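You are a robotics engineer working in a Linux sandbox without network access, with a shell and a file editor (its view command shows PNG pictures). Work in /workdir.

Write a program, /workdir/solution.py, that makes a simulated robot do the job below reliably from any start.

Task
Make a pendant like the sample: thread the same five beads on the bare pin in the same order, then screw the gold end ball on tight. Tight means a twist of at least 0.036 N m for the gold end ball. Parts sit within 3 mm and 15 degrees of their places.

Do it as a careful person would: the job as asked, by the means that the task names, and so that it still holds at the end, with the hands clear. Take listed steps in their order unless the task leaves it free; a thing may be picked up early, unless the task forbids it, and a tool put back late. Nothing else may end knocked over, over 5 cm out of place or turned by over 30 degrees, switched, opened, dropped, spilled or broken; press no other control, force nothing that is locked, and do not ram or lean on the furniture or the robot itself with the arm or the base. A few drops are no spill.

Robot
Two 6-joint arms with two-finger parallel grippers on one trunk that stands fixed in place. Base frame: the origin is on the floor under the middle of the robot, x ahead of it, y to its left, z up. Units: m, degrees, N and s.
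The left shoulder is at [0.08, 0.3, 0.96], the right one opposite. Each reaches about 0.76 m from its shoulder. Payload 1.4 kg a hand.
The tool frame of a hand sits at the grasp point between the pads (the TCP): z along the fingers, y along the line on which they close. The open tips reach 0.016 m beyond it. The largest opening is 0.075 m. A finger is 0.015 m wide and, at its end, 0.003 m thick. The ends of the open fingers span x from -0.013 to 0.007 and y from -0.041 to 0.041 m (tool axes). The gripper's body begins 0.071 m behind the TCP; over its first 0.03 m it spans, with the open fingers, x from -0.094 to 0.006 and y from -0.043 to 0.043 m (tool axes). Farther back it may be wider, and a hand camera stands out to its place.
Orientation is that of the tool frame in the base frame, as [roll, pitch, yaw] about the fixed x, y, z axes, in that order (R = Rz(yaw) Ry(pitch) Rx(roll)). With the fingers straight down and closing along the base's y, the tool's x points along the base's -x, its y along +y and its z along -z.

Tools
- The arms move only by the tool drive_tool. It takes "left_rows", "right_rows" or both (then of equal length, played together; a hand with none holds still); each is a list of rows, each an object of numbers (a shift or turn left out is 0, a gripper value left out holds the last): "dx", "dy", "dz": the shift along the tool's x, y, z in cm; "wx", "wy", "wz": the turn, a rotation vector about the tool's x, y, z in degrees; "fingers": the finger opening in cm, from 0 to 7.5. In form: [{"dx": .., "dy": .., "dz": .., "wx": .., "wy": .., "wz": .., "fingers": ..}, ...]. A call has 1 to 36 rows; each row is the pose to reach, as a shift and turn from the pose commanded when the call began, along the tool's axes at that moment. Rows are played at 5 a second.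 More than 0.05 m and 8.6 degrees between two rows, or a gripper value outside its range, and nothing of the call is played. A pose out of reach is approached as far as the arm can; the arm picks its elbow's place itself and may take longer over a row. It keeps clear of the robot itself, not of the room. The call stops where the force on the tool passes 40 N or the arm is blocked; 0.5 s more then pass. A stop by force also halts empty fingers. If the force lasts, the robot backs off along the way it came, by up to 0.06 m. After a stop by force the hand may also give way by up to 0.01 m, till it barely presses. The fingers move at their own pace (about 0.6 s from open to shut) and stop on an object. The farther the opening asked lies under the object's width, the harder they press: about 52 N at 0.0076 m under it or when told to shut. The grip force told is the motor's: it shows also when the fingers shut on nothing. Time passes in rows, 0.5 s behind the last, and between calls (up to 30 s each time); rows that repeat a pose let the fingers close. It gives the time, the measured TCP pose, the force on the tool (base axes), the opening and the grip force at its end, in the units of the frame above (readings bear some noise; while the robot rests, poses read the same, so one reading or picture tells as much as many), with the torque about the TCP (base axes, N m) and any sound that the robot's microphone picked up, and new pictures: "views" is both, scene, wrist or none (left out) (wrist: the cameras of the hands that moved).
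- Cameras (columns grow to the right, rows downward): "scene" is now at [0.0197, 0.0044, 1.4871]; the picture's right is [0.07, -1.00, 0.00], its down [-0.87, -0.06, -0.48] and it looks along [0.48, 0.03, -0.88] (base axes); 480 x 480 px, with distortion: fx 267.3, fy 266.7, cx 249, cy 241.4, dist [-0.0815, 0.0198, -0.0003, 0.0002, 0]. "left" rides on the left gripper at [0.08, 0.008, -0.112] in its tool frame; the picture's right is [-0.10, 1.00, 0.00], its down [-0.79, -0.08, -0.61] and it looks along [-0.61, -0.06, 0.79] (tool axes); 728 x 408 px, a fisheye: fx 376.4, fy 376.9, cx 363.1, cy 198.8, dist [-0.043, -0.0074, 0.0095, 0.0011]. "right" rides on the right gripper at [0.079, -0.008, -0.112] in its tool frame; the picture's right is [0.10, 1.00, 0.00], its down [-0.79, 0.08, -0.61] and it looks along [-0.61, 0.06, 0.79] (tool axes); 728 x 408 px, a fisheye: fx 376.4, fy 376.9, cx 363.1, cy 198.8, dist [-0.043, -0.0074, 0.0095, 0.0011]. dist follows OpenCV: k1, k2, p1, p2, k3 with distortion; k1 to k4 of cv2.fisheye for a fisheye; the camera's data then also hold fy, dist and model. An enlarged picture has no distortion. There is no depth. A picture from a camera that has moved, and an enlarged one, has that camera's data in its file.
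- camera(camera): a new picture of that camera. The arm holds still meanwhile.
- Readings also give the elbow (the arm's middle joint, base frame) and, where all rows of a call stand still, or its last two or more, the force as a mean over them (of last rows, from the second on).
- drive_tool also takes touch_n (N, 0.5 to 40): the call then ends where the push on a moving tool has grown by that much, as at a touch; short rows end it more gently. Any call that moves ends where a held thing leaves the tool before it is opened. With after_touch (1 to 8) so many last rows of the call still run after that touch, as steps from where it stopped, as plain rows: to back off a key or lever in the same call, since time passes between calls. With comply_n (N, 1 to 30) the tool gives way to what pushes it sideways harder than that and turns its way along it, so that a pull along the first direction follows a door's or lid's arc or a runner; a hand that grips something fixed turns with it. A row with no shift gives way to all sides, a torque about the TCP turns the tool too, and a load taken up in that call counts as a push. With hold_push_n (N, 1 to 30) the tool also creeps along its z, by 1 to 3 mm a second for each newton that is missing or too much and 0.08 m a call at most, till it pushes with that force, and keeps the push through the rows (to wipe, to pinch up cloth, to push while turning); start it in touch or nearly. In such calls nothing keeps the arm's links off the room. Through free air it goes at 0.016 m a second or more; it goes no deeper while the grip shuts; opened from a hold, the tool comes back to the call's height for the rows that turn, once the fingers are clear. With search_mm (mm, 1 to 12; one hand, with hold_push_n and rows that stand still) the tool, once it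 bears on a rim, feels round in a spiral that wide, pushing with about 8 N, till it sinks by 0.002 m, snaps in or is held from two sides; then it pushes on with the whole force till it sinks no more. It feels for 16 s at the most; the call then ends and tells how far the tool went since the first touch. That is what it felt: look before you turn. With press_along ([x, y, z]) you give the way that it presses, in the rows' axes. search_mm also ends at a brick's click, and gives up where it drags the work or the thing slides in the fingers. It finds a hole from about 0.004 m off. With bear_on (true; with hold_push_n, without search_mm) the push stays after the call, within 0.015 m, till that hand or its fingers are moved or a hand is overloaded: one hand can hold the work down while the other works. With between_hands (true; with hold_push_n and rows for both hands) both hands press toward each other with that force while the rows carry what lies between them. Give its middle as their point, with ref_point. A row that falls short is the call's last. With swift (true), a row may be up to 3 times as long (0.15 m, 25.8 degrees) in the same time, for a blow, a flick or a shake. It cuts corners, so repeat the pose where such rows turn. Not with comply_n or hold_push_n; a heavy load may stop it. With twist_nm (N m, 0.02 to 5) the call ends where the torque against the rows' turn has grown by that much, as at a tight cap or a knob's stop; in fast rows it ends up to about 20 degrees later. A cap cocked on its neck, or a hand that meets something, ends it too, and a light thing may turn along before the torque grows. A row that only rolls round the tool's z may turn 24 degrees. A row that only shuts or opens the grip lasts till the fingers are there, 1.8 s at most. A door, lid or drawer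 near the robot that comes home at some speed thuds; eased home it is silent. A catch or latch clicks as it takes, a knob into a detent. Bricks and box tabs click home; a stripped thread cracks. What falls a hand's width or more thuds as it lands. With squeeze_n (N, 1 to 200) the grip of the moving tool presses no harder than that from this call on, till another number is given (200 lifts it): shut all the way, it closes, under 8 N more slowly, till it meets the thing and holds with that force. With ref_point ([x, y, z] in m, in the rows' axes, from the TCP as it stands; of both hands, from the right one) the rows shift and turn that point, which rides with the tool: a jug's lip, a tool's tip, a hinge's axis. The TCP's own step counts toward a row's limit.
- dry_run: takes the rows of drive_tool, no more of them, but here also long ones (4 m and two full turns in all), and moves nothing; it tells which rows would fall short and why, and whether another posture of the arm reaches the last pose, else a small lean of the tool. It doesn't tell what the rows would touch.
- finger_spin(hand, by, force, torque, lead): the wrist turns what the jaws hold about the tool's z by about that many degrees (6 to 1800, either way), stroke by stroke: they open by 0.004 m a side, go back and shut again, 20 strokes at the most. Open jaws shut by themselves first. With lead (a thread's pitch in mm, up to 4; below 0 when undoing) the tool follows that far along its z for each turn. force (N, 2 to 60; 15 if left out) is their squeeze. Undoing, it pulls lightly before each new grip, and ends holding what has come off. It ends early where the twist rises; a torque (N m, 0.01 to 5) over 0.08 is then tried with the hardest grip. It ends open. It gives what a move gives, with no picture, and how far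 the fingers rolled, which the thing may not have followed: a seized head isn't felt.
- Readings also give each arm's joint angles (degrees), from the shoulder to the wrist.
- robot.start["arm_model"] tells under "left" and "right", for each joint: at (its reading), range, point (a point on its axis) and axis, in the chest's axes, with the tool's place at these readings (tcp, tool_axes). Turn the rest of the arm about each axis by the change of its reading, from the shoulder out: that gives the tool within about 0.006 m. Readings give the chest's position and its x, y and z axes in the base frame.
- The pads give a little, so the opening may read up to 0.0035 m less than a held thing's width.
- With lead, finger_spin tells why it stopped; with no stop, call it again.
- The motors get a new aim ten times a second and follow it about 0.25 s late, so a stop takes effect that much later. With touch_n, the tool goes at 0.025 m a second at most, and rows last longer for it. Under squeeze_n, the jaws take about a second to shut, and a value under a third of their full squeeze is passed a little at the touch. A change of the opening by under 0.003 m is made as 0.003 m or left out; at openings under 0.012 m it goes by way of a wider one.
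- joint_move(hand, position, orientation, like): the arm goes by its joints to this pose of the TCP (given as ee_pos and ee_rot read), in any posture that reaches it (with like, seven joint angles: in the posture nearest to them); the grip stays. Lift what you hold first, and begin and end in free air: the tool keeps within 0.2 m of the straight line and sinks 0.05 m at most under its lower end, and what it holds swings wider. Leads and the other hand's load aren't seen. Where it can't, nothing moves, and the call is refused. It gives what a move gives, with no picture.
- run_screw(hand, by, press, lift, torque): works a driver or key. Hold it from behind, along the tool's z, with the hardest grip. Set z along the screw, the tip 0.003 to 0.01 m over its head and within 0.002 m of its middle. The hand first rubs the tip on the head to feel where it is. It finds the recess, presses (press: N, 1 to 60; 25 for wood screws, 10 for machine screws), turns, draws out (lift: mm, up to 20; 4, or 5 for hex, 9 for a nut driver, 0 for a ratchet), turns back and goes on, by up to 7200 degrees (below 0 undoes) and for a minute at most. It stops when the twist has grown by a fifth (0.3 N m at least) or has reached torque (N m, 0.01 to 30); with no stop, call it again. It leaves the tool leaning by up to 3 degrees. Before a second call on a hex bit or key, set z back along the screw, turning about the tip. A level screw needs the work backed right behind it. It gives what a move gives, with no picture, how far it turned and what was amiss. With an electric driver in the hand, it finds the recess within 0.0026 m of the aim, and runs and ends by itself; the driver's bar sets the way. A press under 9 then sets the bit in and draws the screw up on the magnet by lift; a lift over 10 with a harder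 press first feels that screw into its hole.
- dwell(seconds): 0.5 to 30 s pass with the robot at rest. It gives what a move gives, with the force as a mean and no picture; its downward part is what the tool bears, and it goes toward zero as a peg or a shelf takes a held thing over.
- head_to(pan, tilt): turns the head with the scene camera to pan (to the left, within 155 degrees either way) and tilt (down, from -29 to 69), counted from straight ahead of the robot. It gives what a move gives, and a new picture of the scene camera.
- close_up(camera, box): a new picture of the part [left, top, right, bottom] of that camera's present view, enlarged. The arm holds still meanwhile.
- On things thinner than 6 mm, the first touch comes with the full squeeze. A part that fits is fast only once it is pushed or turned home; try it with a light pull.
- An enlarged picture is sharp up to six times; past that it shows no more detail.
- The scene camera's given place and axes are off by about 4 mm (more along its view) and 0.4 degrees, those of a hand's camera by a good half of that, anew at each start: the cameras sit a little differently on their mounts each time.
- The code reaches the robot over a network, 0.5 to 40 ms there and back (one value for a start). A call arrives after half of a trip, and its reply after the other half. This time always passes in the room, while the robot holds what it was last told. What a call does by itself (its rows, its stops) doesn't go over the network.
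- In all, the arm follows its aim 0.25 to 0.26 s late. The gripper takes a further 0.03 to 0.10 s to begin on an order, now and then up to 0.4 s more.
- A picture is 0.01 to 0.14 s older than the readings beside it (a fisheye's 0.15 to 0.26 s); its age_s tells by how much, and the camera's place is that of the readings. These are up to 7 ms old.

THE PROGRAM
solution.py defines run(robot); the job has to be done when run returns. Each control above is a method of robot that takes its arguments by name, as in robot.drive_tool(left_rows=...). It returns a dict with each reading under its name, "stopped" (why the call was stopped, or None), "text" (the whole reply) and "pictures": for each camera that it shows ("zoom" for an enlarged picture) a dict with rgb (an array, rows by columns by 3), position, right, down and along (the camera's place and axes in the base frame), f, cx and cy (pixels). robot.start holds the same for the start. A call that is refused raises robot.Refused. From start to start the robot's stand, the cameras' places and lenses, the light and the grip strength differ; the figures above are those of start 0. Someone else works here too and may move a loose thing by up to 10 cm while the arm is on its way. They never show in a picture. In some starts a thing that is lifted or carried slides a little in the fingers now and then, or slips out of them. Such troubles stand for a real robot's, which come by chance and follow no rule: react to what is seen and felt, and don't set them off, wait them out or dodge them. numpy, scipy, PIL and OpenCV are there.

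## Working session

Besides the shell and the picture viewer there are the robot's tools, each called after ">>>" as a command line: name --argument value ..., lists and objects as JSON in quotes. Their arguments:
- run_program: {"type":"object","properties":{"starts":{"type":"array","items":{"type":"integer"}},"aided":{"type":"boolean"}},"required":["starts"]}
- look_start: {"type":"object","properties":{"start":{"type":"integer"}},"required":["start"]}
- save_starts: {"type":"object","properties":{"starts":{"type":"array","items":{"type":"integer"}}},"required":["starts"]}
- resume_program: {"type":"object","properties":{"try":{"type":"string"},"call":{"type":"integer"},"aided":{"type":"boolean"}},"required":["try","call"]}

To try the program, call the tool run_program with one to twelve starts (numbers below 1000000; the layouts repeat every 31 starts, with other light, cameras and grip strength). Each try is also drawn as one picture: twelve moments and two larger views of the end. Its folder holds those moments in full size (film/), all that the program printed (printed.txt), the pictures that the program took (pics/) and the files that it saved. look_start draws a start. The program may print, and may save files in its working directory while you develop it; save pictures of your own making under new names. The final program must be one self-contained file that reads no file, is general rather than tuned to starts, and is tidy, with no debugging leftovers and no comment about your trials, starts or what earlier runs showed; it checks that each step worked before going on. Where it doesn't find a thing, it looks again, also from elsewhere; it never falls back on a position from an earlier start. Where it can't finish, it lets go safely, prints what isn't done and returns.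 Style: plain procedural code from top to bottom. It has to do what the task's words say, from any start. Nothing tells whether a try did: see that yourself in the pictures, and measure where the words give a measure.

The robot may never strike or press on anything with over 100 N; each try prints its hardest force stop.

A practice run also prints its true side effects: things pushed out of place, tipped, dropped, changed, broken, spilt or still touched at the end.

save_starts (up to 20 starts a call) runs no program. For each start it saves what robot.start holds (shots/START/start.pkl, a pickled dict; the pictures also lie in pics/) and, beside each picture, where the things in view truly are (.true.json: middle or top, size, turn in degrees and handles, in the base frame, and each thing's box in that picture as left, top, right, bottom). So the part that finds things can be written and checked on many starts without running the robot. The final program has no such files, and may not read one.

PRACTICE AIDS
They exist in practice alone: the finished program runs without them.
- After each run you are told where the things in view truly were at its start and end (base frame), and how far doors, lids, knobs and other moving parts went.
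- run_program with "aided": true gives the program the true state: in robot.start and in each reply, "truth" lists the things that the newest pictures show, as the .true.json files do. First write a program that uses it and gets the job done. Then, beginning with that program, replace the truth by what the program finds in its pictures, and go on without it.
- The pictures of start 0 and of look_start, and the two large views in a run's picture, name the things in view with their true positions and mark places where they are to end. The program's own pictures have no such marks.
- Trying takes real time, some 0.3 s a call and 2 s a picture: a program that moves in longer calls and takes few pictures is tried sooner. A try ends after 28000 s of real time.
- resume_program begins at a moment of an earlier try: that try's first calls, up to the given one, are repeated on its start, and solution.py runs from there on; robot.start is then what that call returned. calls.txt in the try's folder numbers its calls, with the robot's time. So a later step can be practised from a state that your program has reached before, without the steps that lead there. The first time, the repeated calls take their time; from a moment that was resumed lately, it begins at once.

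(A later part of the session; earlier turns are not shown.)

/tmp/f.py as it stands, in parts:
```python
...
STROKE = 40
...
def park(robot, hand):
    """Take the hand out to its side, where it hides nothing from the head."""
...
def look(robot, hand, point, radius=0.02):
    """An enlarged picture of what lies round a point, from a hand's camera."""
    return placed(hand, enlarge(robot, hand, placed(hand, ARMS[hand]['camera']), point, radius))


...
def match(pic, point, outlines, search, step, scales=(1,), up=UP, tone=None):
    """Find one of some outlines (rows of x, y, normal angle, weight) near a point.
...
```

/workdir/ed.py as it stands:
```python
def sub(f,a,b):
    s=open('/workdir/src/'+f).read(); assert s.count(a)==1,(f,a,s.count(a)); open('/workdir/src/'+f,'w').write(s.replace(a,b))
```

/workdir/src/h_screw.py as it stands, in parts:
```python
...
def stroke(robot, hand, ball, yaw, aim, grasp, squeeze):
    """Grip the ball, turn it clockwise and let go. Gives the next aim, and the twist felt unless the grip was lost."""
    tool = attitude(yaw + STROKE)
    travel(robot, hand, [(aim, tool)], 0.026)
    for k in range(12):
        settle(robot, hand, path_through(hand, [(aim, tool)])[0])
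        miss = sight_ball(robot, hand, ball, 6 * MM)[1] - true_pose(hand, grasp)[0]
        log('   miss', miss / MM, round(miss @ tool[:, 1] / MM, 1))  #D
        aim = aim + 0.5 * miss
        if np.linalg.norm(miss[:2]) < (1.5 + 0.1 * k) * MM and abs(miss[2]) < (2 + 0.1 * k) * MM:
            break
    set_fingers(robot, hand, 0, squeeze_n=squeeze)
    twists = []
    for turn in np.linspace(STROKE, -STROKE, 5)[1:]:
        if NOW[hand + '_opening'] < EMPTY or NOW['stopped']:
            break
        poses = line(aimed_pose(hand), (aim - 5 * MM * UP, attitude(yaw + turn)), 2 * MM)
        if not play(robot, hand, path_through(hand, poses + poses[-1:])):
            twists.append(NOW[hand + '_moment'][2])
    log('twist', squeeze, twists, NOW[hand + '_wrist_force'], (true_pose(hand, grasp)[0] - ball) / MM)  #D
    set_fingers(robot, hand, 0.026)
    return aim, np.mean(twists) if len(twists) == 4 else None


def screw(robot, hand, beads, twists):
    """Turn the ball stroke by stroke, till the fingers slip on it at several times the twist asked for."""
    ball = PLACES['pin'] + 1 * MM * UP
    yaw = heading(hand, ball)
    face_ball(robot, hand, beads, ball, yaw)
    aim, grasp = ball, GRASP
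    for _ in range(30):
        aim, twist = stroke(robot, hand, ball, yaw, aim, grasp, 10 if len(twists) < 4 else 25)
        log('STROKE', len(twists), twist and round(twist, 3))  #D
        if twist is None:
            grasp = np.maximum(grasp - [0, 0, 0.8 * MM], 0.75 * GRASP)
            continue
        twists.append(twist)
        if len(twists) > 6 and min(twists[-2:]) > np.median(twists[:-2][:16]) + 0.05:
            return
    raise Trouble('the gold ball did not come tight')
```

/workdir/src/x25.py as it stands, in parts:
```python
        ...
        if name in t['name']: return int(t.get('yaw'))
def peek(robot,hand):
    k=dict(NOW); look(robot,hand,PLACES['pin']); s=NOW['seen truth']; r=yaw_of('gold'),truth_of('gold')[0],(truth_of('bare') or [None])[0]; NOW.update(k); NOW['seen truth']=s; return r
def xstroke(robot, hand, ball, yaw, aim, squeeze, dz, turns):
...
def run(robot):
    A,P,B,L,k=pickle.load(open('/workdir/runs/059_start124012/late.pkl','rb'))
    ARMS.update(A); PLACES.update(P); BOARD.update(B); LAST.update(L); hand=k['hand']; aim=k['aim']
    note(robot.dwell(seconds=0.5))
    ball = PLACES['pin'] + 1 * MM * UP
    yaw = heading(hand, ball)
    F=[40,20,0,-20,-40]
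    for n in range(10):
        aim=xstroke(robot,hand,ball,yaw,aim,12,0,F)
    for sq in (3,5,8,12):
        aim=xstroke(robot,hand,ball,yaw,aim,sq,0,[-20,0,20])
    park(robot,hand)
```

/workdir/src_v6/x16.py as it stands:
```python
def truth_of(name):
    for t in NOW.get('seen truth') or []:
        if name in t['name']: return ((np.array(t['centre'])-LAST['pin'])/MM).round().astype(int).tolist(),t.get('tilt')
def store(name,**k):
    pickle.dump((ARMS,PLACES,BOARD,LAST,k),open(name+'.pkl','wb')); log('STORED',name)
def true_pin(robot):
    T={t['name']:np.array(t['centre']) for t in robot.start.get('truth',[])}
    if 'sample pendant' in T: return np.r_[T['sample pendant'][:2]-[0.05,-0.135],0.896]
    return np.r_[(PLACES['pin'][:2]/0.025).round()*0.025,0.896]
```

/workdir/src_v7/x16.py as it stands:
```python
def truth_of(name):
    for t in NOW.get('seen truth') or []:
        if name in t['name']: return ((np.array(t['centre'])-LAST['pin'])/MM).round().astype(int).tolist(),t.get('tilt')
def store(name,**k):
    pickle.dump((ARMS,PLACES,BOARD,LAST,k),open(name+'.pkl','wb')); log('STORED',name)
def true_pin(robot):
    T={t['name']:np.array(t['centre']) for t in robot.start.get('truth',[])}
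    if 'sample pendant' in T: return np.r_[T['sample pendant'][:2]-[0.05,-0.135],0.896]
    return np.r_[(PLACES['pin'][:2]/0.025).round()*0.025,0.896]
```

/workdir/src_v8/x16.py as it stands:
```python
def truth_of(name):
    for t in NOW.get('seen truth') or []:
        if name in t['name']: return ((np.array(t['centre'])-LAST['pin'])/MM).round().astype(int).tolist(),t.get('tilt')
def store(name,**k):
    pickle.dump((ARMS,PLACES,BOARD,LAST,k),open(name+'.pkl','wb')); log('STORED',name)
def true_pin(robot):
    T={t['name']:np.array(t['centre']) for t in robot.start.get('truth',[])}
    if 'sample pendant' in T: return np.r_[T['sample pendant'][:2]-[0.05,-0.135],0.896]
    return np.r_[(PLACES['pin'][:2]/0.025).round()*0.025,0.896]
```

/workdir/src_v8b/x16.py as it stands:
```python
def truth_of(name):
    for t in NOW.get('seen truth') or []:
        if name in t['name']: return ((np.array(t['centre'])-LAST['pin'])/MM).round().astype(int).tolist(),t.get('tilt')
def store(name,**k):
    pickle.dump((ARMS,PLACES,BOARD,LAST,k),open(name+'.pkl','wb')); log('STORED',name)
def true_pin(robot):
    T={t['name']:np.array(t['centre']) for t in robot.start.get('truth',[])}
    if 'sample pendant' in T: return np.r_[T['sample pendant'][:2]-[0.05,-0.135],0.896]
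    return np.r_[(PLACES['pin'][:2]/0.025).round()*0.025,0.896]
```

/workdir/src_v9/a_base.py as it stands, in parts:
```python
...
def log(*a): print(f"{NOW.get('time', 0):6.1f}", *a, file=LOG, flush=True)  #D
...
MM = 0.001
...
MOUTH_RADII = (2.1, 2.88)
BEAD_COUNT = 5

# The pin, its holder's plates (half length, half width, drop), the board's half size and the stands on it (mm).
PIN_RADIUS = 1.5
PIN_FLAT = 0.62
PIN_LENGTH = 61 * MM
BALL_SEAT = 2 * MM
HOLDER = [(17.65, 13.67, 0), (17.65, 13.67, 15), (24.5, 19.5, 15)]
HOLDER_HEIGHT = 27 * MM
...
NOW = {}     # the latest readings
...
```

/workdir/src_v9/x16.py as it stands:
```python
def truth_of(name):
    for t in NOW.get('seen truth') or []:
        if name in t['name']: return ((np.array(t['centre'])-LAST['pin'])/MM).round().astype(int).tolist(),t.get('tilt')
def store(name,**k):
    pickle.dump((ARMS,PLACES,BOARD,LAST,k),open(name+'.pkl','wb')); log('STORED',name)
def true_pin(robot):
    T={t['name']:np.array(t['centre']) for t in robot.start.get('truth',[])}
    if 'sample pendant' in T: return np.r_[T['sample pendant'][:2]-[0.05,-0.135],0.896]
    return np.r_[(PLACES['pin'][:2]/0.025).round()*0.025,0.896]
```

```bash
cd /workdir; for r in runs/055* runs/056* runs/057* runs/058* runs/059*; do echo == $r; python3 - $r <<'EOF'
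import sys,re
out=[];last=None
for l in open(sys.argv[1]+'/dbg.txt'):
    m=re.search(r'ball [\d.]+ \[.*?\] \(\[(-?\d+), (-?\d+), (-?\d+)\], (\d+)\)',l)
    if m and last is None: last=m.groups()
    m=re.match(r' *[\d.]+ twist (\d+)',l)
    if m and last: out.append(f"{m.group(1)}:{last[0]},{last[1]}"); last=None
print(' '.join(out))
EOF
done; grep -h "fingers" runs/059*/dbg.txt | tail -12; grep -h "fingers" runs/058*/dbg.txt | tail -4;  grep -h "fingers" runs/057*/dbg.txt | tail -4
```

```text
== runs/055_start124012
10:0,0 10:0,0 10:0,0 10:0,0 25:0,0 25:0,0 25:0,0 25:0,0 25:0,0 25:0,0 25:0,0 25:0,0 25:0,0 25:0,0 25:0,0 25:0,0 25:0,0 25:1,0 25:0,0 25:0,0 25:0,0
== runs/055_start217013
10:0,0 10:0,0 10:0,0 10:0,0 25:0,0 25:0,0 25:0,0 25:0,0 25:0,0 25:0,0 25:0,0 25:0,0 25:0,0 25:0,0 25:0,0 25:0,0 25:0,0 25:0,0 25:0,0 25:0,0 25:0,0
== runs/055_start714256
10:0,0 10:0,0 10:0,0 10:0,0 25:0,0 25:0,0 25:0,0 25:0,0 25:0,0 25:0,0 25:0,0 25:0,0 25:0,0 25:0,0 25:0,0 25:0,0 25:0,0 25:0,0 25:0,0 25:0,0 25:0,0
== runs/055_start868060
10:0,0 10:0,0 10:0,0 10:0,0 25:0,0 25:0,0 25:0,0 25:0,0 25:0,0 25:0,0 25:0,0 25:0,0 25:0,0 25:0,0 25:0,0 25:0,0 25:0,0 25:0,0 25:0,0 25:0,0 25:0,0 25:0,0
== runs/055_start951734
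10:0,0 10:0,0 10:0,0 10:0,0 25:0,0 25:0,0 25:0,0 25:0,0 25:0,0 25:0,0 25:0,0 25:0,0 25:0,0 25:0,0 25:0,0 25:0,0 25:0,0 25:0,0 25:0,0 25:0,0 25:0,0 25:0,0 25:0,0 25:0,0 25:0,0
== runs/056_start951734
10:0,0 10:0,0 10:0,0 10:0,0 25:0,0 25:0,0 25:0,0 25:0,0 25:0,0 25:0,0 25:0,0 25:0,0 25:0,0 25:0,0 25:0,0 25:0,0 25:0,0 25:0,0 25:0,0 25:0,0 25:0,0 25:0,0 25:0,0 25:0,0 25:1,0 25:1,0 25:1,0 25:1,0 25:1,0 25:1,0
== runs/057_start951734
10:0,0 10:0,0 10:0,0 10:0,0 10:0,0 10:0,0 10:0,0 10:0,0 10:0,0 10:0,0 10:0,0 10:0,0 10:0,0 10:0,0 10:0,0 10:0,0 6:0,0 6:0,0 6:0,0 6:0,0 10:0,0 10:0,0 10:0,0 15:0,0 15:0,0 15:0,0 25:1,0 25:0,0 25:1,0 25:1,0 45:1,0 45:1,0
== runs/058_start714256
10:0,0 10:0,0 10:0,0 10:0,0 10:0,0 10:0,0 10:0,0 10:0,0 10:0,0 10:0,0 10:0,0 10:0,0 10:0,0 10:0,0 10:0,0 10:0,0 6:0,0 6:0,0 6:0,0 6:0,0 10:0,0 10:0,0 10:0,0 15:0,0 15:0,0 15:0,0 25:0,0 25:0,0 25:0,0 25:0,0 45:0,0 45:0,0
== runs/059_start124012
10:0,0 10:0,0 10:0,0 10:0,0 25:0,0 25:0,0 25:0,0 25:0,0 25:0,0 25:0,0 25:0,0 25:0,0 25:0,0 25:0,0 25:0,0 25:0,0 25:0,0 25:0,0 25:1,0 25:1,0 25:1,0 45:1,0 45:1,0 45:1,0 45:1,0 45:1,0 45:2,0 45:2,0 45:2,0 45:2,1
 777.3    fingers right 0 0.0123 39.4  []
 785.1    fingers right 0.026 0.0265 0.0  []
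 793.0    fingers right 0 0.0127 39.1  []
 801.0    fingers right 0.026 0.0264 0.1  []
 808.9    fingers right 0 0.0126 39.1  []
 816.7    fingers right 0.026 0.0264 0.1  []
 824.7    fingers right 0 0.0126 39.4  []
 832.3    fingers right 0.026 0.0264 0.1  []
 840.2    fingers right 0 0.0126 39.4  []
 848.0    fingers right 0.026 0.0264 0.1  []
 855.8    fingers right 0 0.0126 39.1  []
 863.4    fingers right 0.026 0.0264 0.1  []
 997.1    fingers right 0 0.0126 41.5  []
1004.8    fingers right 0.026 0.0257 0.0  []
1012.8    fingers right 0 0.0125 41.9  []
1020.4    fingers right 0.026 0.0257 0.0  []
 931.7    fingers right 0 0.0127 39.2  []
 939.4    fingers right 0.026 0.0265 0.0  []
 947.1    fingers right 0 0.0126 39.1  []
 954.8    fingers right 0.026 0.0265 0.1  []
```

```bash
cd /workdir; python3 - <<'EOF'
from ed import sub
f='src/h_screw.py'
sub(f,'''    """Grip the ball, turn it clockwise and let go. Gives the next aim, and the twist felt unless the grip was lost."""''',
'''    """Grip the ball, turn it clockwise and let go. Gives the next aim, and the least twist felt if the grip held."""''')
sub(f,"return aim, np.mean(twists) if len(twists) == 4 else None","return aim, min(twists) if len(twists) == 4 else None")
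sub(f,'''    """Turn the ball stroke by stroke, till the fingers slip on it at several times the twist asked for."""''',
'''    """Turn the ball stroke by stroke with a growing grip, till it no longer gives at all and the fingers slip on it.

    The wrist's own friction is what shows while the ball runs freely; only the twist beyond that counts.
    """''')
sub(f,'''    for _ in range(30):
        aim, twist = stroke(robot, hand, ball, yaw, aim, grasp, 10 if len(twists) < 4 else 25)
        log('STROKE', len(twists), twist and round(twist, 3))  #D
''','''    for _ in range(40):
        aim, twist = stroke(robot, hand, ball, yaw, aim, grasp, min(10 + 2 * len(twists), 40))
        look(robot, hand, ball); log('STROKE', len(twists), twist and round(twist, 3), yaw_of('gold'), truth_of('gold'))  #D
''')
sub(f,'''        if len(twists) > 6 and min(twists[-2:]) > np.median(twists[:-2][:16]) + 0.05:
            return
''','''        held = min(twists[-4:]) - np.median(twists[:16])
        if held > 2.5 * TIGHT:
            print(f'The gold ball holds against a twist of {held:.2f} N m.')
            return
''')
sub('src/a_base.py','''BALL_SEAT = 2 * MM
''','''BALL_SEAT = 2 * MM
''')
sub('src/a_base.py','''BEAD_COUNT = 5
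''','''BEAD_COUNT = 5

# The twist (N m) from which the ball counts as tight.
TIGHT = 0.036
''')
EOF
cat >> src/x16.py <<'EOF'
def yaw_of(name):
    for t in NOW.get('seen truth') or []:
        if name in t['name']: return int(t.get('yaw'))
EOF
sed -n '/^def screw/,$p' src/h_screw.py; ./mk.sh x16.py && echo ok
```

```text
def screw(robot, hand, beads, twists):
    """Turn the ball stroke by stroke, till the fingers slip on it at several times the twist asked for."""
    ball = PLACES['pin'] + 1 * MM * UP
    yaw = heading(hand, ball)
    face_ball(robot, hand, beads, ball, yaw)
    aim, grasp = ball, GRASP
    for _ in range(30):
        aim, twist = stroke(robot, hand, ball, yaw, aim, grasp, 10 if len(twists) < 4 else 25)
        log('STROKE', len(twists), twist and round(twist, 3))  #D
        if twist is None:
            grasp = np.maximum(grasp - [0, 0, 0.8 * MM], 0.75 * GRASP)
            continue
        twists.append(twist)
        if len(twists) > 6 and min(twists[-2:]) > np.median(twists[:-2][:16]) + 0.05:
            return
    raise Trouble('the gold ball did not come tight')
ok
Traceback (most recent call last):
  File "<stdin>", line 3, in <module>
  File "/workdir/ed.py", line 2, in sub
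    s=open('/workdir/src/'+f).read(); assert s.count(a)==1,(f,a,s.count(a)); open('/workdir/src/'+f,'w').write(s.replace(a,b))
      ~~~~^^^^^^^^^^^^^^^^^^^
FileNotFoundError: [Errno 2] No such file or directory: '/workdir/src/src/h_screw.py'
```

```bash
cd /workdir; python3 - <<'EOF'
from ed import sub
f='h_screw.py'
sub(f,'''    """Grip the ball, turn it clockwise and let go. Gives the next aim, and the twist felt unless the grip was lost."""''',
'''    """Grip the ball, turn it clockwise and let go. Gives the next aim, and the least twist felt if the grip held."""''')
sub(f,"return aim, np.mean(twists) if len(twists) == 4 else None","return aim, min(twists) if len(twists) == 4 else None")
sub(f,'''    """Turn the ball stroke by stroke, till the fingers slip on it at several times the twist asked for."""''',
'''    """Turn the ball stroke by stroke with a growing grip, till it no longer gives and the fingers slip on it.

    The wrist's own friction is what shows while the ball runs freely; only the twist beyond that counts.
    """''')
sub(f,'''    for _ in range(30):
        aim, twist = stroke(robot, hand, ball, yaw, aim, grasp, 10 if len(twists) < 4 else 25)
        log('STROKE', len(twists), twist and round(twist, 3))  #D
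''','''    for _ in range(40):
        aim, twist = stroke(robot, hand, ball, yaw, aim, grasp, min(10 + 2 * len(twists), 40))
        look(robot, hand, ball); log('STROKE', len(twists), twist and round(twist, 3), yaw_of('gold'), truth_of('gold'))  #D
''')
sub(f,'''        if len(twists) > 6 and min(twists[-2:]) > np.median(twists[:-2][:16]) + 0.05:
            return
''','''        held = min(twists[-4:]) - np.median(twists[:16])
        if held > 2.5 * TIGHT:
            print(f'The gold ball holds against a twist of {held:.2f} N m.')
            return
''')
sub('a_base.py','''BEAD_COUNT = 5
''','''BEAD_COUNT = 5

# The twist (N m) from which the ball counts as tight.
TIGHT = 0.036
''')
EOF
sed -n '/^def screw/,$p' src/h_screw.py; ./mk.sh x16.py && echo ok
```

```text
def screw(robot, hand, beads, twists):
    """Turn the ball stroke by stroke with a growing grip, till it no longer gives and the fingers slip on it.

    The wrist's own friction is what shows while the ball runs freely; only the twist beyond that counts.
    """
    ball = PLACES['pin'] + 1 * MM * UP
    yaw = heading(hand, ball)
    face_ball(robot, hand, beads, ball, yaw)
    aim, grasp = ball, GRASP
    for _ in range(40):
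        aim, twist = stroke(robot, hand, ball, yaw, aim, grasp, min(10 + 2 * len(twists), 40))
        look(robot, hand, ball); log('STROKE', len(twists), twist and round(twist, 3), yaw_of('gold'), truth_of('gold'))  #D
        if twist is None:
            grasp = np.maximum(grasp - [0, 0, 0.8 * MM], 0.75 * GRASP)
            continue
        twists.append(twist)
        held = min(twists[-4:]) - np.median(twists[:16])
        if held > 2.5 * TIGHT:
            print(f'The gold ball holds against a twist of {held:.2f} N m.')
            return
    raise Trouble('the gold ball did not come tight')
ok
```

>>> run_program --starts '[714256,217013,3101,3138,3168,3195]' --aided true

```text
start 714256: the program ran to its end; ended at 1066 s after 671 calls; force stops 0; side effects: none; picture: runs/061_start714256/film.png
truly, at the start (base frame, m): green glass bead middle [0.555, 0.11, 0.824], turned -90.0 degrees; fluted silver bead middle [0.475, -0.11, 0.823], turned -90.0 degrees; white pearl bead middle [0.48, 0.155, 0.825], turned -90.0 degrees; pink glass bead middle [0.555, 0.155, 0.824], turned -90.0 degrees; black glass bead middle [0.48, 0.065, 0.823], turned -90.0 degrees; gold end ball middle [0.475, -0.155, 0.826], turned -90.0 degrees; blue glass bead middle [0.48, 0.11, 0.824], turned -90.0 degrees; sample pendant middle [0.575, -0.135, 0.861], turned -90.0 degrees; red glass bead middle [0.475, -0.065, 0.823], turned -90.0 degrees; packing drawer middle [0.603, 0.25, 0.699], slid to 0.0 (shut 0.0, open 0.28); bare pendant pin middle [0.525, 0.0, 0.857], turned -90.0 degrees; bead board middle [0.525, 0.0, 0.816], turned -90.0 degrees; terminal enter key middle [0.701, -0.174, 0.827], slid to -0.0 (shut 0.0, open 0.002); terminal zero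 key middle [0.701, -0.15, 0.827], slid to -0.0 (shut 0.0, open 0.002); terminal nine key middle [0.722, -0.174, 0.827], slid to -0.0 (shut 0.0, open 0.002); terminal clear key middle [0.701, -0.126, 0.827], slid to -0.0 (shut 0.0, open 0.002)
truly, at the end (base frame, m): green glass bead middle [0.525, 0.0, 0.841], turned -102.0 degrees; fluted silver bead middle [0.525, 0.0, 0.851], turned -97.0 degrees; white pearl bead middle [0.526, 0.0, 0.862], turned -108.0 degrees; pink glass bead middle [0.526, 0.0, 0.874], turned -144.0 degrees; black glass bead middle [0.526, 0.001, 0.884], turned -120.0 degrees; gold end ball middle [0.525, 0.0, 0.895], turned 18.0 degrees; blue glass bead middle [0.481, 0.11, 0.824], turned -90.0 degrees; sample pendant middle [0.575, -0.135, 0.861], turned -90.0 degrees; red glass bead middle [0.475, -0.065, 0.823], turned -90.0 degrees; packing drawer middle [0.603, 0.25, 0.699], slid to 0.0 (shut 0.0, open 0.28)
truly, parts that move: packing drawer slides from 0 (shut) to 280 (open) mm: 0 at the start, 0 to 0 on the way, 0 at the end; terminal enter key slides from 0 (shut) to 2 (open) mm: -0 at the start, -0 to -0 on the way, -0 at the end; terminal zero key slides from 0 (shut) to 2 (open) mm: -0 at the start, -0 to -0 on the way, -0 at the end; terminal nine key slides from 0 (shut) to 2 (open) mm: -0 at the start, -0 to -0 on the way, -0 at the end; terminal clear key slides from 0 (shut) to 2 (open) mm: -0 at the start, -0 to -0 on the way, -0 at the end; terminal eight key slides from 0 (shut) to 2 (open) mm: -0 at the start, -0 to -0 on the way, -0 at the end; terminal seven key slides from 0 (shut) to 2 (open) mm: -0 at the start, -0 to -0 on the way, -0 at the end; pink ring box lid turns from 0 (shut) to 100 (open) degrees: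 -0 at the start, -0 to -0 on the way, -0 at the end
The gold ball holds against a twist of 0.13 N m.
Done: green, silver, white, pink, black and the gold ball, screwed tight.

start 217013: the program ran to its end; ended at 967 s after 649 calls; force stops 0; side effects: none; picture: runs/061_start217013/film.png
truly, at the start (base frame, m): green glass bead middle [0.505, 0.01, 0.824], turned -90.0 degrees; fluted silver bead middle [0.425, -0.21, 0.823], turned -90.0 degrees; white pearl bead middle [0.43, 0.055, 0.825], turned -90.0 degrees; pink glass bead middle [0.505, 0.055, 0.824], turned -90.0 degrees; black glass bead middle [0.43, -0.035, 0.823], turned -90.0 degrees; gold end ball middle [0.425, -0.255, 0.826], turned -90.0 degrees; sample pendant middle [0.525, -0.235, 0.861], turned -90.0 degrees; red glass bead middle [0.425, -0.165, 0.823], turned -90.0 degrees; bare pendant pin middle [0.475, -0.1, 0.857], turned -90.0 degrees; bead board middle [0.475, -0.1, 0.816], turned -90.0 degrees; terminal enter key middle [0.651, -0.274, 0.827], slid to -0.0 (shut 0.0, open 0.002); terminal zero key middle [0.651, -0.25, 0.827], slid to -0.0 (shut 0.0, open 0.002); terminal clear key middle [0.651, -0.226, 0.827], slid to -0.0 (shut 0.0, open 0.002); terminal nine key middle [0.672, -0.274, 0.827], slid to -0.0 (shut 0.0, open 0.002); terminal eight key middle [0.672, -0.25, 0.827], slid to -0.0 (shut 0.0, open 0.002); packing drawer middle [0.553, 0.15, 0.699], slid to 0.0 (shut 0.0, open 0.28)
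truly, at the end (base frame, m): green glass bead middle [0.476, -0.1, 0.841], turned -102.0 degrees; fluted silver bead middle [0.475, -0.1, 0.851], turned -84.0 degrees; white pearl bead middle [0.475, -0.1, 0.862], turned -118.0 degrees; pink glass bead middle [0.476, -0.1, 0.874], turned -124.0 degrees; black glass bead middle [0.476, -0.1, 0.884], turned -129.0 degrees; gold end ball middle [0.475, -0.1, 0.895], turned 0.0 degrees; sample pendant middle [0.524, -0.236, 0.861], turned -91.0 degrees; red glass bead middle [0.425, -0.165, 0.823], turned -91.0 degrees; bare pendant pin middle [0.475, -0.1, 0.857], turned -93.0 degrees; bead board middle [0.475, -0.1, 0.816], turned -91.0 degrees; terminal enter key middle [0.651, -0.274, 0.827], slid to -0.0 (shut 0.0, open 0.002); terminal zero key middle [0.651, -0.25, 0.827], slid to -0.0 (shut 0.0, open 0.002); terminal nine key middle [0.672, -0.274, 0.827], slid to -0.0 (shut 0.0, open 0.002); terminal clear key middle [0.651, -0.226, 0.827], slid to -0.0 (shut 0.0, open 0.002); terminal eight key middle [0.672, -0.25, 0.827], slid to -0.0 (shut 0.0, open 0.002); terminal seven key middle [0.672, -0.226, 0.827], slid to -0.0 (shut 0.0, open 0.002)
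truly, parts that move: terminal enter key slides from 0 (shut) to 2 (open) mm: -0 at the start, -0 to -0 on the way, -0 at the end; terminal zero key slides from 0 (shut) to 2 (open) mm: -0 at the start, -0 to -0 on the way, -0 at the end; terminal clear key slides from 0 (shut) to 2 (open) mm: -0 at the start, -0 to -0 on the way, -0 at the end; terminal nine key slides from 0 (shut) to 2 (open) mm: -0 at the start, -0 to -0 on the way, -0 at the end; terminal eight key slides from 0 (shut) to 2 (open) mm: -0 at the start, -0 to -0 on the way, -0 at the end; packing drawer slides from 0 (shut) to 280 (open) mm: 0 at the start, 0 to 0 on the way, 0 at the end; terminal seven key slides from 0 (shut) to 2 (open) mm: -0 at the start, -0 to -0 on the way, -0 at the end; pink ring box lid turns from 0 (shut) to 100 (open) degrees: -0 at the start, -0 to -0 on the way, -0 at the end
The gold ball holds against a twist of 0.16 N m.
Done: green, silver, white, pink, black and the gold ball, screwed tight.

start 3101: the program ran to its end; ended at 1069 s after 710 calls; force stops 0; side effects: none; picture: runs/061_start3101/film.png
truly, at the start (base frame, m): green glass bead middle [0.505, 0.16, 0.824], turned -90.0 degrees; fluted silver bead middle [0.425, -0.06, 0.823], turned -90.0 degrees; white pearl bead middle [0.43, 0.205, 0.825], turned -90.0 degrees; pink glass bead middle [0.505, 0.205, 0.824], turned -90.0 degrees; black glass bead middle [0.43, 0.115, 0.823], turned -90.0 degrees; gold end ball middle [0.425, -0.105, 0.826], turned -90.0 degrees; blue glass bead middle [0.43, 0.16, 0.824], turned -90.0 degrees; packing drawer middle [0.553, 0.3, 0.699], slid to 0.0 (shut 0.0, open 0.28); sample pendant middle [0.525, -0.085, 0.861], turned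 -90.0 degrees; bare pendant pin middle [0.475, 0.05, 0.857], turned -90.0 degrees; bead board middle [0.475, 0.05, 0.816], turned -90.0 degrees; red glass bead middle [0.425, -0.015, 0.823], turned -90.0 degrees; terminal enter key middle [0.651, -0.124, 0.827], slid to -0.0 (shut 0.0, open 0.002); terminal zero key middle [0.651, -0.1, 0.827], slid to -0.0 (shut 0.0, open 0.002); terminal nine key middle [0.672, -0.124, 0.827], slid to -0.0 (shut 0.0, open 0.002); terminal clear key middle [0.651, -0.076, 0.827], slid to -0.0 (shut 0.0, open 0.002)
truly, at the end (base frame, m): green glass bead middle [0.476, 0.05, 0.841], turned -104.0 degrees; fluted silver bead middle [0.476, 0.05, 0.851], turned -88.0 degrees; white pearl bead middle [0.476, 0.051, 0.862], turned -117.0 degrees; pink glass bead middle [0.476, 0.051, 0.874], turned -133.0 degrees; black glass bead middle [0.476, 0.05, 0.884], turned -118.0 degrees; gold end ball middle [0.475, 0.05, 0.895], turned 10.0 degrees; blue glass bead middle [0.43, 0.16, 0.824], turned -90.0 degrees; packing drawer middle [0.553, 0.3, 0.699], slid to 0.0 (shut 0.0, open 0.28); sample pendant middle [0.525, -0.085, 0.861], turned -90.0 degrees; bare pendant pin middle [0.475, 0.05, 0.857], turned -92.0 degrees; red glass bead middle [0.425, -0.015, 0.823], turned -90.0 degrees; bead board middle [0.475, 0.05, 0.816], turned -90.0 degrees; terminal enter key middle [0.651, -0.124, 0.827], slid to -0.0 (shut 0.0, open 0.002)
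truly, parts that move: packing drawer slides from 0 (shut) to 280 (open) mm: 0 at the start, 0 to 0 on the way, 0 at the end; terminal enter key slides from 0 (shut) to 2 (open) mm: -0 at the start, -0 to -0 on the way, -0 at the end; terminal zero key slides from 0 (shut) to 2 (open) mm: -0 at the start, -0 to -0 on the way, -0 at the end; terminal nine key slides from 0 (shut) to 2 (open) mm: -0 at the start, -0 to -0 on the way, -0 at the end; terminal clear key slides from 0 (shut) to 2 (open) mm: -0 at the start, -0 to -0 on the way, -0 at the end; terminal eight key slides from 0 (shut) to 2 (open) mm: -0 at the start, -0 to -0 on the way, -0 at the end; terminal six key slides from 0 (shut) to 2 (open) mm: -0 at the start, -0 to -0 on the way, -0 at the end; terminal seven key slides from 0 (shut) to 2 (open) mm: -0 at the start, -0 to -0 on the way, -0 at the end
The gold ball holds against a twist of 0.12 N m.
Done: green, silver, white, pink, black and the gold ball, screwed tight.

start 3138: the program ran to its end; ended at 907 s after 589 calls; force stops 0; side effects: none; picture: runs/061_start3138/film.png
truly, at the start (base frame, m): green glass bead middle [0.555, 0.11, 0.824], turned -90.0 degrees; fluted silver bead middle [0.475, -0.11, 0.823], turned -90.0 degrees; white pearl bead middle [0.48, 0.155, 0.825], turned -90.0 degrees; pink glass bead middle [0.555, 0.155, 0.824], turned -90.0 degrees; black glass bead middle [0.48, 0.065, 0.823], turned -90.0 degrees; gold end ball middle [0.475, -0.155, 0.826], turned -90.0 degrees; blue glass bead middle [0.48, 0.11, 0.824], turned -90.0 degrees; sample pendant middle [0.575, -0.135, 0.861], turned -90.0 degrees; red glass bead middle [0.475, -0.065, 0.823], turned -90.0 degrees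; packing drawer middle [0.603, 0.25, 0.699], slid to 0.0 (shut 0.0, open 0.28); bare pendant pin middle [0.525, 0.0, 0.857], turned -90.0 degrees; bead board middle [0.525, 0.0, 0.816], turned -90.0 degrees; terminal enter key middle [0.701, -0.174, 0.827], slid to -0.0 (shut 0.0, open 0.002); terminal zero key middle [0.701, -0.15, 0.827], slid to -0.0 (shut 0.0, open 0.002); terminal clear key middle [0.701, -0.126, 0.827], slid to -0.0 (shut 0.0, open 0.002); terminal eight key middle [0.722, -0.15, 0.827], slid to -0.0 (shut 0.0, open 0.002)
truly, at the end (base frame, m): green glass bead middle [0.526, 0.0, 0.841], turned -102.0 degrees; fluted silver bead middle [0.526, 0.0, 0.851], turned -94.0 degrees; white pearl bead middle [0.526, 0.0, 0.862], turned -108.0 degrees; pink glass bead middle [0.526, 0.0, 0.874], turned -117.0 degrees; black glass bead middle [0.526, 0.0, 0.884], turned -104.0 degrees; gold end ball middle [0.525, 0.0, 0.895], turned 159.0 degrees; blue glass bead middle [0.48, 0.11, 0.824], turned -90.0 degrees; sample pendant middle [0.575, -0.135, 0.861], turned -90.0 degrees; red glass bead middle [0.475, -0.065, 0.823], turned -90.0 degrees; packing drawer middle [0.603, 0.25, 0.699], slid to 0.0 (shut 0.0, open 0.28)
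truly, parts that move: packing drawer slides from 0 (shut) to 280 (open) mm: 0 at the start, 0 to 0 on the way, 0 at the end; terminal enter key slides from 0 (shut) to 2 (open) mm: -0 at the start, -0 to -0 on the way, -0 at the end; terminal zero key slides from 0 (shut) to 2 (open) mm: -0 at the start, -0 to -0 on the way, -0 at the end; terminal clear key slides from 0 (shut) to 2 (open) mm: -0 at the start, -0 to -0 on the way, -0 at the end; terminal eight key slides from 0 (shut) to 2 (open) mm: -0 at the start, -0 to -0 on the way, -0 at the end; terminal seven key slides from 0 (shut) to 2 (open) mm: -0 at the start, -0 to -0 on the way, -0 at the end; pink ring box lid turns from 0 (shut) to 100 (open) degrees: -0 at the start, -0 to -0 on the way, -0 at the end; terminal nine key slides from 0 (shut) to 2 (open) mm: -0 at the start, -0 to -0 on the way, -0 at the end
The gold ball holds against a twist of 0.11 N m.
Done: green, silver, white, pink, black and the gold ball, screwed tight.

start 3168: the program ran to its end; ended at 982 s after 640 calls; force stops 0; side effects: none; picture: runs/061_start3168/film.png
truly, at the start (base frame, m): green glass bead middle [0.405, 0.06, 0.824], turned -90.0 degrees; fluted silver bead middle [0.325, -0.16, 0.823], turned -90.0 degrees; white pearl bead middle [0.33, 0.105, 0.825], turned -90.0 degrees; pink glass bead middle [0.405, 0.105, 0.824], turned -90.0 degrees; black glass bead middle [0.33, 0.015, 0.823], turned -90.0 degrees; gold end ball middle [0.325, -0.205, 0.826], turned -90.0 degrees; sample pendant middle [0.425, -0.185, 0.861], turned -90.0 degrees; terminal enter key middle [0.551, -0.224, 0.827], slid to -0.0 (shut 0.0, open 0.002); terminal zero key middle [0.551, -0.2,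 0.827], slid to -0.0 (shut 0.0, open 0.002); terminal nine key middle [0.572, -0.224, 0.827], slid to -0.0 (shut 0.0, open 0.002); terminal clear key middle [0.551, -0.176, 0.827], slid to -0.0 (shut 0.0, open 0.002); terminal eight key middle [0.572, -0.2, 0.827], slid to -0.0 (shut 0.0, open 0.002); red glass bead middle [0.325, -0.115, 0.823], turned -90.0 degrees; terminal six key middle [0.593, -0.224, 0.827], slid to -0.0 (shut 0.0, open 0.002); packing drawer middle [0.453, 0.2, 0.699], slid to 0.0 (shut 0.0, open 0.28); terminal seven key middle [0.572, -0.176, 0.827], slid to -0.0 (shut 0.0, open 0.002)
truly, at the end (base frame, m): green glass bead middle [0.376, -0.049, 0.841], turned -102.0 degrees; fluted silver bead middle [0.376, -0.05, 0.851], turned -97.0 degrees; white pearl bead middle [0.376, -0.049, 0.862], turned -108.0 degrees; pink glass bead middle [0.376, -0.049, 0.874], turned -130.0 degrees; black glass bead middle [0.377, -0.049, 0.884], turned -131.0 degrees; gold end ball middle [0.376, -0.049, 0.895], turned -1.0 degrees; sample pendant middle [0.425, -0.185, 0.861], turned -91.0 degrees; terminal enter key middle [0.551, -0.224, 0.827], slid to -0.0 (shut 0.0, open 0.002); red glass bead middle [0.326, -0.113, 0.823], turned -91.0 degrees; terminal zero key middle [0.551, -0.2, 0.827], slid to -0.0 (shut 0.0, open 0.002); terminal nine key middle [0.572, -0.224, 0.827], slid to -0.0 (shut 0.0, open 0.002); terminal eight key middle [0.572, -0.2, 0.827], slid to -0.0 (shut 0.0, open 0.002); terminal clear key middle [0.551, -0.176, 0.827], slid to -0.0 (shut 0.0, open 0.002); terminal six key middle [0.593, -0.224, 0.827], slid to -0.0 (shut 0.0, open 0.002); terminal seven key middle [0.572, -0.176, 0.827], slid to -0.0 (shut 0.0, open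 0.002); terminal five key middle [0.593, -0.2, 0.827], slid to -0.0 (shut 0.0, open 0.002)
truly, parts that move: terminal enter key slides from 0 (shut) to 2 (open) mm: -0 at the start, -0 to -0 on the way, -0 at the end; terminal zero key slides from 0 (shut) to 2 (open) mm: -0 at the start, -0 to -0 on the way, -0 at the end; terminal nine key slides from 0 (shut) to 2 (open) mm: -0 at the start, -0 to -0 on the way, -0 at the end; terminal clear key slides from 0 (shut) to 2 (open) mm: -0 at the start, -0 to -0 on the way, -0 at the end; terminal eight key slides from 0 (shut) to 2 (open) mm: -0 at the start, -0 to -0 on the way, -0 at the end; terminal six key slides from 0 (shut) to 2 (open) mm: -0 at the start, -0 to -0 on the way, -0 at the end; packing drawer slides from 0 (shut) to 280 (open) mm: 0 at the start, 0 to 0 on the way, 0 at the end; terminal seven key slides from 0 (shut) to 2 (open) mm: -0 at the start, -0 to -0 on the way, -0 at the end
The gold ball holds against a twist of 0.11 N m.
Done: green, silver, white, pink, black and the gold ball, screwed tight.

start 3195: the program ran to its end; ended at 1033 s after 673 calls; force stops 0; side effects: none; picture: runs/061_start3195/film.png
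truly, at the start (base frame, m): green glass bead middle [0.455, 0.16, 0.824], turned -90.0 degrees; fluted silver bead middle [0.375, -0.06, 0.823], turned -90.0 degrees; white pearl bead middle [0.38, 0.205, 0.825], turned -90.0 degrees; pink glass bead middle [0.455, 0.205, 0.824], turned -90.0 degrees; black glass bead middle [0.38, 0.115, 0.823], turned -90.0 degrees; gold end ball middle [0.375, -0.105, 0.826], turned -90.0 degrees; blue glass bead middle [0.38, 0.16, 0.824], turned -90.0 degrees; packing drawer middle [0.503, 0.3, 0.699], slid to 0.0 (shut 0.0, open 0.28); sample pendant middle [0.475, -0.085, 0.861], turned -90.0 degrees; bare pendant pin middle [0.425, 0.05, 0.857], turned -90.0 degrees; bead board middle [0.425, 0.05, 0.816], turned -90.0 degrees; terminal enter key middle [0.601, -0.124, 0.827], slid to -0.0 (shut 0.0, open 0.002); terminal zero key middle [0.601, -0.1, 0.827], slid to -0.0 (shut 0.0, open 0.002); terminal nine key middle [0.622, -0.124, 0.827], slid to -0.0 (shut 0.0, open 0.002); red glass bead middle [0.375, -0.015, 0.823], turned -90.0 degrees; terminal eight key middle [0.622, -0.1, 0.827], slid to -0.0 (shut 0.0, open 0.002)
truly, at the end (base frame, m): green glass bead middle [0.425, 0.05, 0.841], turned -105.0 degrees; fluted silver bead middle [0.425, 0.05, 0.851], turned -95.0 degrees; white pearl bead middle [0.426, 0.051, 0.862], turned -77.0 degrees; pink glass bead middle [0.426, 0.05, 0.874], turned -148.0 degrees; black glass bead middle [0.426, 0.051, 0.884], turned -121.0 degrees; gold end ball middle [0.426, 0.05, 0.895], turned 54.0 degrees; blue glass bead middle [0.381, 0.16, 0.824], turned -90.0 degrees; packing drawer middle [0.503, 0.3, 0.699], slid to 0.0 (shut 0.0, open 0.28); sample pendant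 middle [0.475, -0.085, 0.861], turned -90.0 degrees; bare pendant pin middle [0.426, 0.05, 0.857], turned -92.0 degrees; bead board middle [0.426, 0.05, 0.816], turned -90.0 degrees; terminal enter key middle [0.601, -0.124, 0.827], slid to -0.0 (shut 0.0, open 0.002); red glass bead middle [0.375, -0.015, 0.823], turned -90.0 degrees; terminal nine key middle [0.622, -0.124, 0.827], slid to -0.0 (shut 0.0, open 0.002); terminal zero key middle [0.601, -0.1, 0.827], slid to -0.0 (shut 0.0, open 0.002); terminal six key middle [0.643, -0.124, 0.827], slid to -0.0 (shut 0.0, open 0.002)
truly, parts that move: packing drawer slides from 0 (shut) to 280 (open) mm: 0 at the start, 0 to 0 on the way, 0 at the end; terminal enter key slides from 0 (shut) to 2 (open) mm: -0 at the start, -0 to -0 on the way, -0 at the end; terminal zero key slides from 0 (shut) to 2 (open) mm: -0 at the start, -0 to -0 on the way, -0 at the end; terminal nine key slides from 0 (shut) to 2 (open) mm: -0 at the start, -0 to -0 on the way, -0 at the end; terminal eight key slides from 0 (shut) to 2 (open) mm: -0 at the start, -0 to -0 on the way, -0 at the end; terminal six key slides from 0 (shut) to 2 (open) mm: -0 at the start, -0 to -0 on the way, -0 at the end; terminal clear key slides from 0 (shut) to 2 (open) mm: -0 at the start, -0 to -0 on the way, -0 at the end; terminal five key slides from 0 (shut) to 2 (open) mm: -0 at the start, -0 to -0 on the way, -0 at the end
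The gold ball holds against a twist of 0.10 N m.
Done: green, silver, white, pink, black and the gold ball, screwed tight.
```

```bash
cd /workdir; for r in runs/061*; do echo == $r $(grep "HAND gold" $r/dbg.txt); python3 - $r <<'EOF'
import sys,re
tw=None;n=0
for l in open(sys.argv[1]+'/dbg.txt'):
    m=re.match(r' *[\d.]+ twist (\d+) (\[.*?\])',l)
    if m: tw=m.groups()
    m=re.match(r' *[\d.]+ STROKE (\d+) (\S+) (\S+) (.*)',l)
    if m and (int(m.group(1)) in (0,) or int(m.group(1))>=17): print('  ',m.group(1),tw[0],m.group(3),tw[1],m.group(4))
EOF
done
```

```text
== runs/061_start217013 297.4 HAND gold right
   0 10 -155 [0.01, 0.01, 0.04, 0.05] ([0, 0, 2], 0)
   17 40 -56 [0.01, 0.03, 0.02, 0.06] ([0, 0, 0], 0)
   18 40 -133 [0.03, 0.08, 0.11, 0.11] ([0, 0, -1], 0)
   19 40 156 [0.08, 0.18, 0.25, 0.22] ([0, 0, -1], 0)
   20 40 103 [0.17, 0.09, 0.07, 0.06] ([0, 0, -1], 0)
   21 40 88 [0.21, 0.28, 0.25, 0.18] ([0, 0, -1], 0)
   22 40 84 [0.24, 0.13, 0.27, 0.2] ([0, 0, -1], 0)
   23 40 80 [0.28, 0.2, 0.25, 0.26] ([0, 0, -1], 0)
   24 40 56 [0.25, 0.09, 0.26, 0.16] ([0, 0, -1], 0)
   25 40 53 [0.19, 0.24, 0.24, 0.23] ([0, 0, -1], 0)
   26 40 51 [0.21, 0.25, 0.26, 0.18] ([0, 0, -1], 0)
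   27 40 28 [0.26, 0.06, 0.24, 0.28] ([0, 0, -1], 0)
   28 40 26 [0.22, 0.26, 0.22, 0.26] ([0, 0, -1], 0)
   29 40 25 [0.16, 0.3, 0.2, 0.25] ([0, 0, -1], 0)
   30 40 23 [0.19, 0.26, 0.16, 0.26] ([0, 0, -1], 0)
   31 40 6 [0.2, 0.28, 0.21, 0.09] ([0, 0, -1], 0)
   32 40 3 [0.2, 0.22, 0.27, 0.18] ([0, 0, -1], 0)
   33 40 2 [0.21, 0.25, 0.29, 0.19] ([0, 0, -1], 0)
   34 40 0 [0.27, 0.19, 0.24, 0.19] ([0, 0, -1], 0)
   35 40 0 [0.3, 0.2, 0.3, 0.19] ([0, 0, -1], 0)
== runs/061_start3101 312.9 HAND gold right
   0 10 -161 [0.07, 0.03, 0.02, 0.04] ([0, 0, 2], 0)
   17 40 -63 [0.02, 0.0, 0.06, 0.05] ([0, 0, 0], 0)
   18 40 -140 [0.04, 0.05, 0.12, 0.16] ([0, 0, -1], 0)
   19 40 164 [0.19, 0.19, 0.19, 0.23] ([0, 0, -1], 0)
   20 40 158 [0.2, 0.23, 0.16, 0.13] ([0, 0, -1], 0)
   21 40 116 [0.16, 0.06, 0.14, 0.15] ([0, 0, -1], 0)
   22 40 113 [0.16, 0.2, 0.24, 0.2] ([0, 0, -1], 0)
   23 40 110 [0.1, 0.21, 0.2, 0.17] ([0, 0, -1], 0)
   24 40 111 [0.22] ([0, 0, -1], 0)
   24 40 107 [0.21, 0.21, 0.24, 0.18] ([0, 0, -1], 0)
   25 40 81 [0.26, 0.06, 0.17, 0.23] ([0, 0, -1], 0)
   26 40 47 [0.05, 0.13, 0.15, 0.23] ([0, 0, -1], 0)
   27 40 44 [0.25, 0.23, 0.19, 0.24] ([0, 0, -1], 0)
   28 40 42 [0.2, 0.25, 0.2, 0.27] ([0, 0, -1], 0)
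   29 40 30 [0.22, 0.09, 0.13, 0.24] ([0, 0, -1], 0)
   30 40 29 [0.16, 0.22, 0.24, 0.26] ([0, 0, -1], 0)
   31 40 14 [0.17, 0.19, 0.24, 0.15] ([0, 0, -1], 0)
   32 40 12 [0.28, 0.22, 0.23, 0.2] ([0, 0, -1], 0)
   33 40 10 [0.3, 0.14, 0.27, 0.2] ([0, 0, -1], 0)
== runs/061_start3138 389.2 HAND gold right
   0 10 -160 [0.03, 0.07, 0.06, 0.06] ([0, 0, 2], 0)
   17 40 -64 [0.04, 0.04, 0.1, 0.06] ([0, 0, 0], 0)
   18 40 -141 [0.05, 0.12, 0.09, 0.12] ([0, 0, -1], 0)
   19 40 173 [0.18, 0.15, 0.21, 0.2] ([0, 0, -1], 0)
   20 40 168 [0.16, 0.18, 0.19, 0.22] ([0, 0, -1], 0)
   21 40 163 [0.13, 0.18, 0.15, 0.19] ([0, 0, -1], 0)
   22 40 159 [0.15, 0.23, 0.13, 0.21] ([0, 0, -1], 0)
== runs/061_start3168 394.8 HAND gold right
   0 10 -157 [-0.02, 0.01, 0.06, 0.02] ([0, 0, 2], 0)
   17 40 -61 [0.03, 0.02, 0.01, 0.09] ([0, 0, 0], 0)
   18 40 -139 [0.06, 0.07, 0.1, 0.06] ([0, 0, -1], 0)
   19 40 160 [0.11, 0.15, 0.23, 0.24] ([0, 0, -1], 0)
   20 40 144 [0.2, 0.24, 0.32, 0.21] ([0, 0, -1], 0)
   21 40 66 [0.02, 0.07, 0.08, 0.04] ([0, 0, -1], 0)
   22 40 64 [0.23, 0.21, 0.24, 0.15] ([0, 0, -1], 0)
   23 40 32 [0.04, 0.25, 0.18, 0.25] ([0, 0, -1], 0)
   24 40 31 [0.14, 0.27, 0.22, 0.27] ([0, 0, -1], 0)
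   25 40 30 [0.17, 0.24, 0.16, 0.31] ([0, 0, -1], 0)
   26 40 -1 [0.16, 0.16, 0.19, 0.21] ([1, 1, -1], 0)
   27 40 -1 [0.31, 0.25, 0.22, 0.28] ([1, 1, -1], 0)
== runs/061_start3195 354.6 HAND gold right
   0 10 -162 [0.05, 0.04, 0.02, -0.01] ([0, 0, 2], 0)
   17 40 -64 [0.03, 0.06, 0.1, 0.04] ([0, 0, 0], 0)
   18 40 -141 [0.05, 0.06, 0.1, 0.16] ([0, 0, -1], 0)
   19 40 166 [0.13, 0.2, 0.16, 0.21] ([0, 0, -1], 0)
   20 40 144 [0.2, 0.2, 0.28, 0.21] ([0, 0, -1], 0)
   21 40 137 [0.26, 0.23, 0.23, 0.25] ([0, 0, -1], 0)
   22 40 136 [0.22, 0.24, 0.09] ([0, 0, -1], 0)
   22 40 115 [0.18, 0.21, 0.19, 0.07] ([0, 0, -1], 0)
   23 40 111 [0.21, 0.23, 0.25, 0.19] ([0, 0, -1], 0)
   24 40 106 [0.2, 0.19, 0.25, 0.22] ([0, 0, -1], 0)
   25 40 102 [0.28, 0.15, 0.28, 0.21] ([1, 0, -1], 0)
   26 40 68 [0.28, 0.09, 0.04, 0.2] ([0, 0, -1], 0)
   27 40 65 [0.25, 0.2, 0.3, 0.18] ([0, 0, -1], 0)
   28 40 63 [0.23, 0.2, 0.27, 0.11] ([0, 0, -1], 0)
   29 40 56 [0.28, 0.23, 0.26, 0.25] ([0, 0, -1], 0)
   30 40 54 [0.23, 0.23, 0.29, 0.24] ([1, 0, -1], 0)
== runs/061_start714256 376.3 HAND gold right
   0 10 -162 [0.07, 0.05, 0.02, 0.05] ([0, 0, 2], 0)
   17 40 -63 [0.01, 0.04, 0.06, 0.08] ([0, 0, 0], 0)
   18 40 -141 [0.08, 0.1, 0.1, 0.14] ([0, 0, -1], 0)
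   19 40 161 [0.14, 0.19, 0.18, 0.19] ([0, 0, -1], 0)
   20 40 156 [0.1, 0.21, 0.21, 0.23] ([0, 0, -1], 0)
   21 40 151 [0.13, 0.19, 0.18, 0.13] ([0, 0, -1], 0)
   22 40 146 [0.19, 0.14, 0.21, 0.19] ([0, 0, -1], 0)
   23 40 98 [0.22, 0.05, 0.07, 0.08] ([0, 0, -1], 0)
   24 40 68 [0.19, 0.03, 0.16, 0.2] ([0, 0, -1], 0)
   25 40 67 [0.15, 0.2, 0.18, 0.26] ([0, 0, -1], 0)
   26 40 65 [0.14, 0.24, 0.2, 0.24] ([0, 0, -1], 0)
   27 40 64 [0.13, 0.18, 0.21, 0.19] ([0, 0, -1], 0)
   28 40 32 [0.19, 0.06, 0.24, 0.25] ([0, 0, -1], 0)
   29 40 20 [0.17, 0.19, 0.22, 0.21] ([0, 0, -1], 0)
   30 40 19 [0.15, 0.22, 0.24, 0.17] ([0, 0, -1], 0)
   31 40 18 [0.17, 0.23, 0.25, 0.19] ([0, 0, -1], 0)
   32 40 18 [0.17, 0.23, 0.28, 0.2] ([0, 0, -1], 0)
```

```bash
cd /workdir; python3 - <<'EOF'
s=open('src/x25.py').read()
s=s[s.index('def peek'):s.index('    for n in range(10):')]
s+='''    for n in range(3):
        aim=xstroke(robot,hand,ball,yaw,aim,20,-5,F)
    for n in range(6):
        aim=xstroke(robot,hand,ball,yaw,aim,20,-16,F)
    for n in range(4):
        aim=xstroke(robot,hand,ball,yaw,aim,20,-5,F[::-1])
    park(robot,hand)
'''
open('src/x26.py','w').write(s)
EOF
./mk.sh x16.py x26.py && echo ok
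```

```text
ok
```

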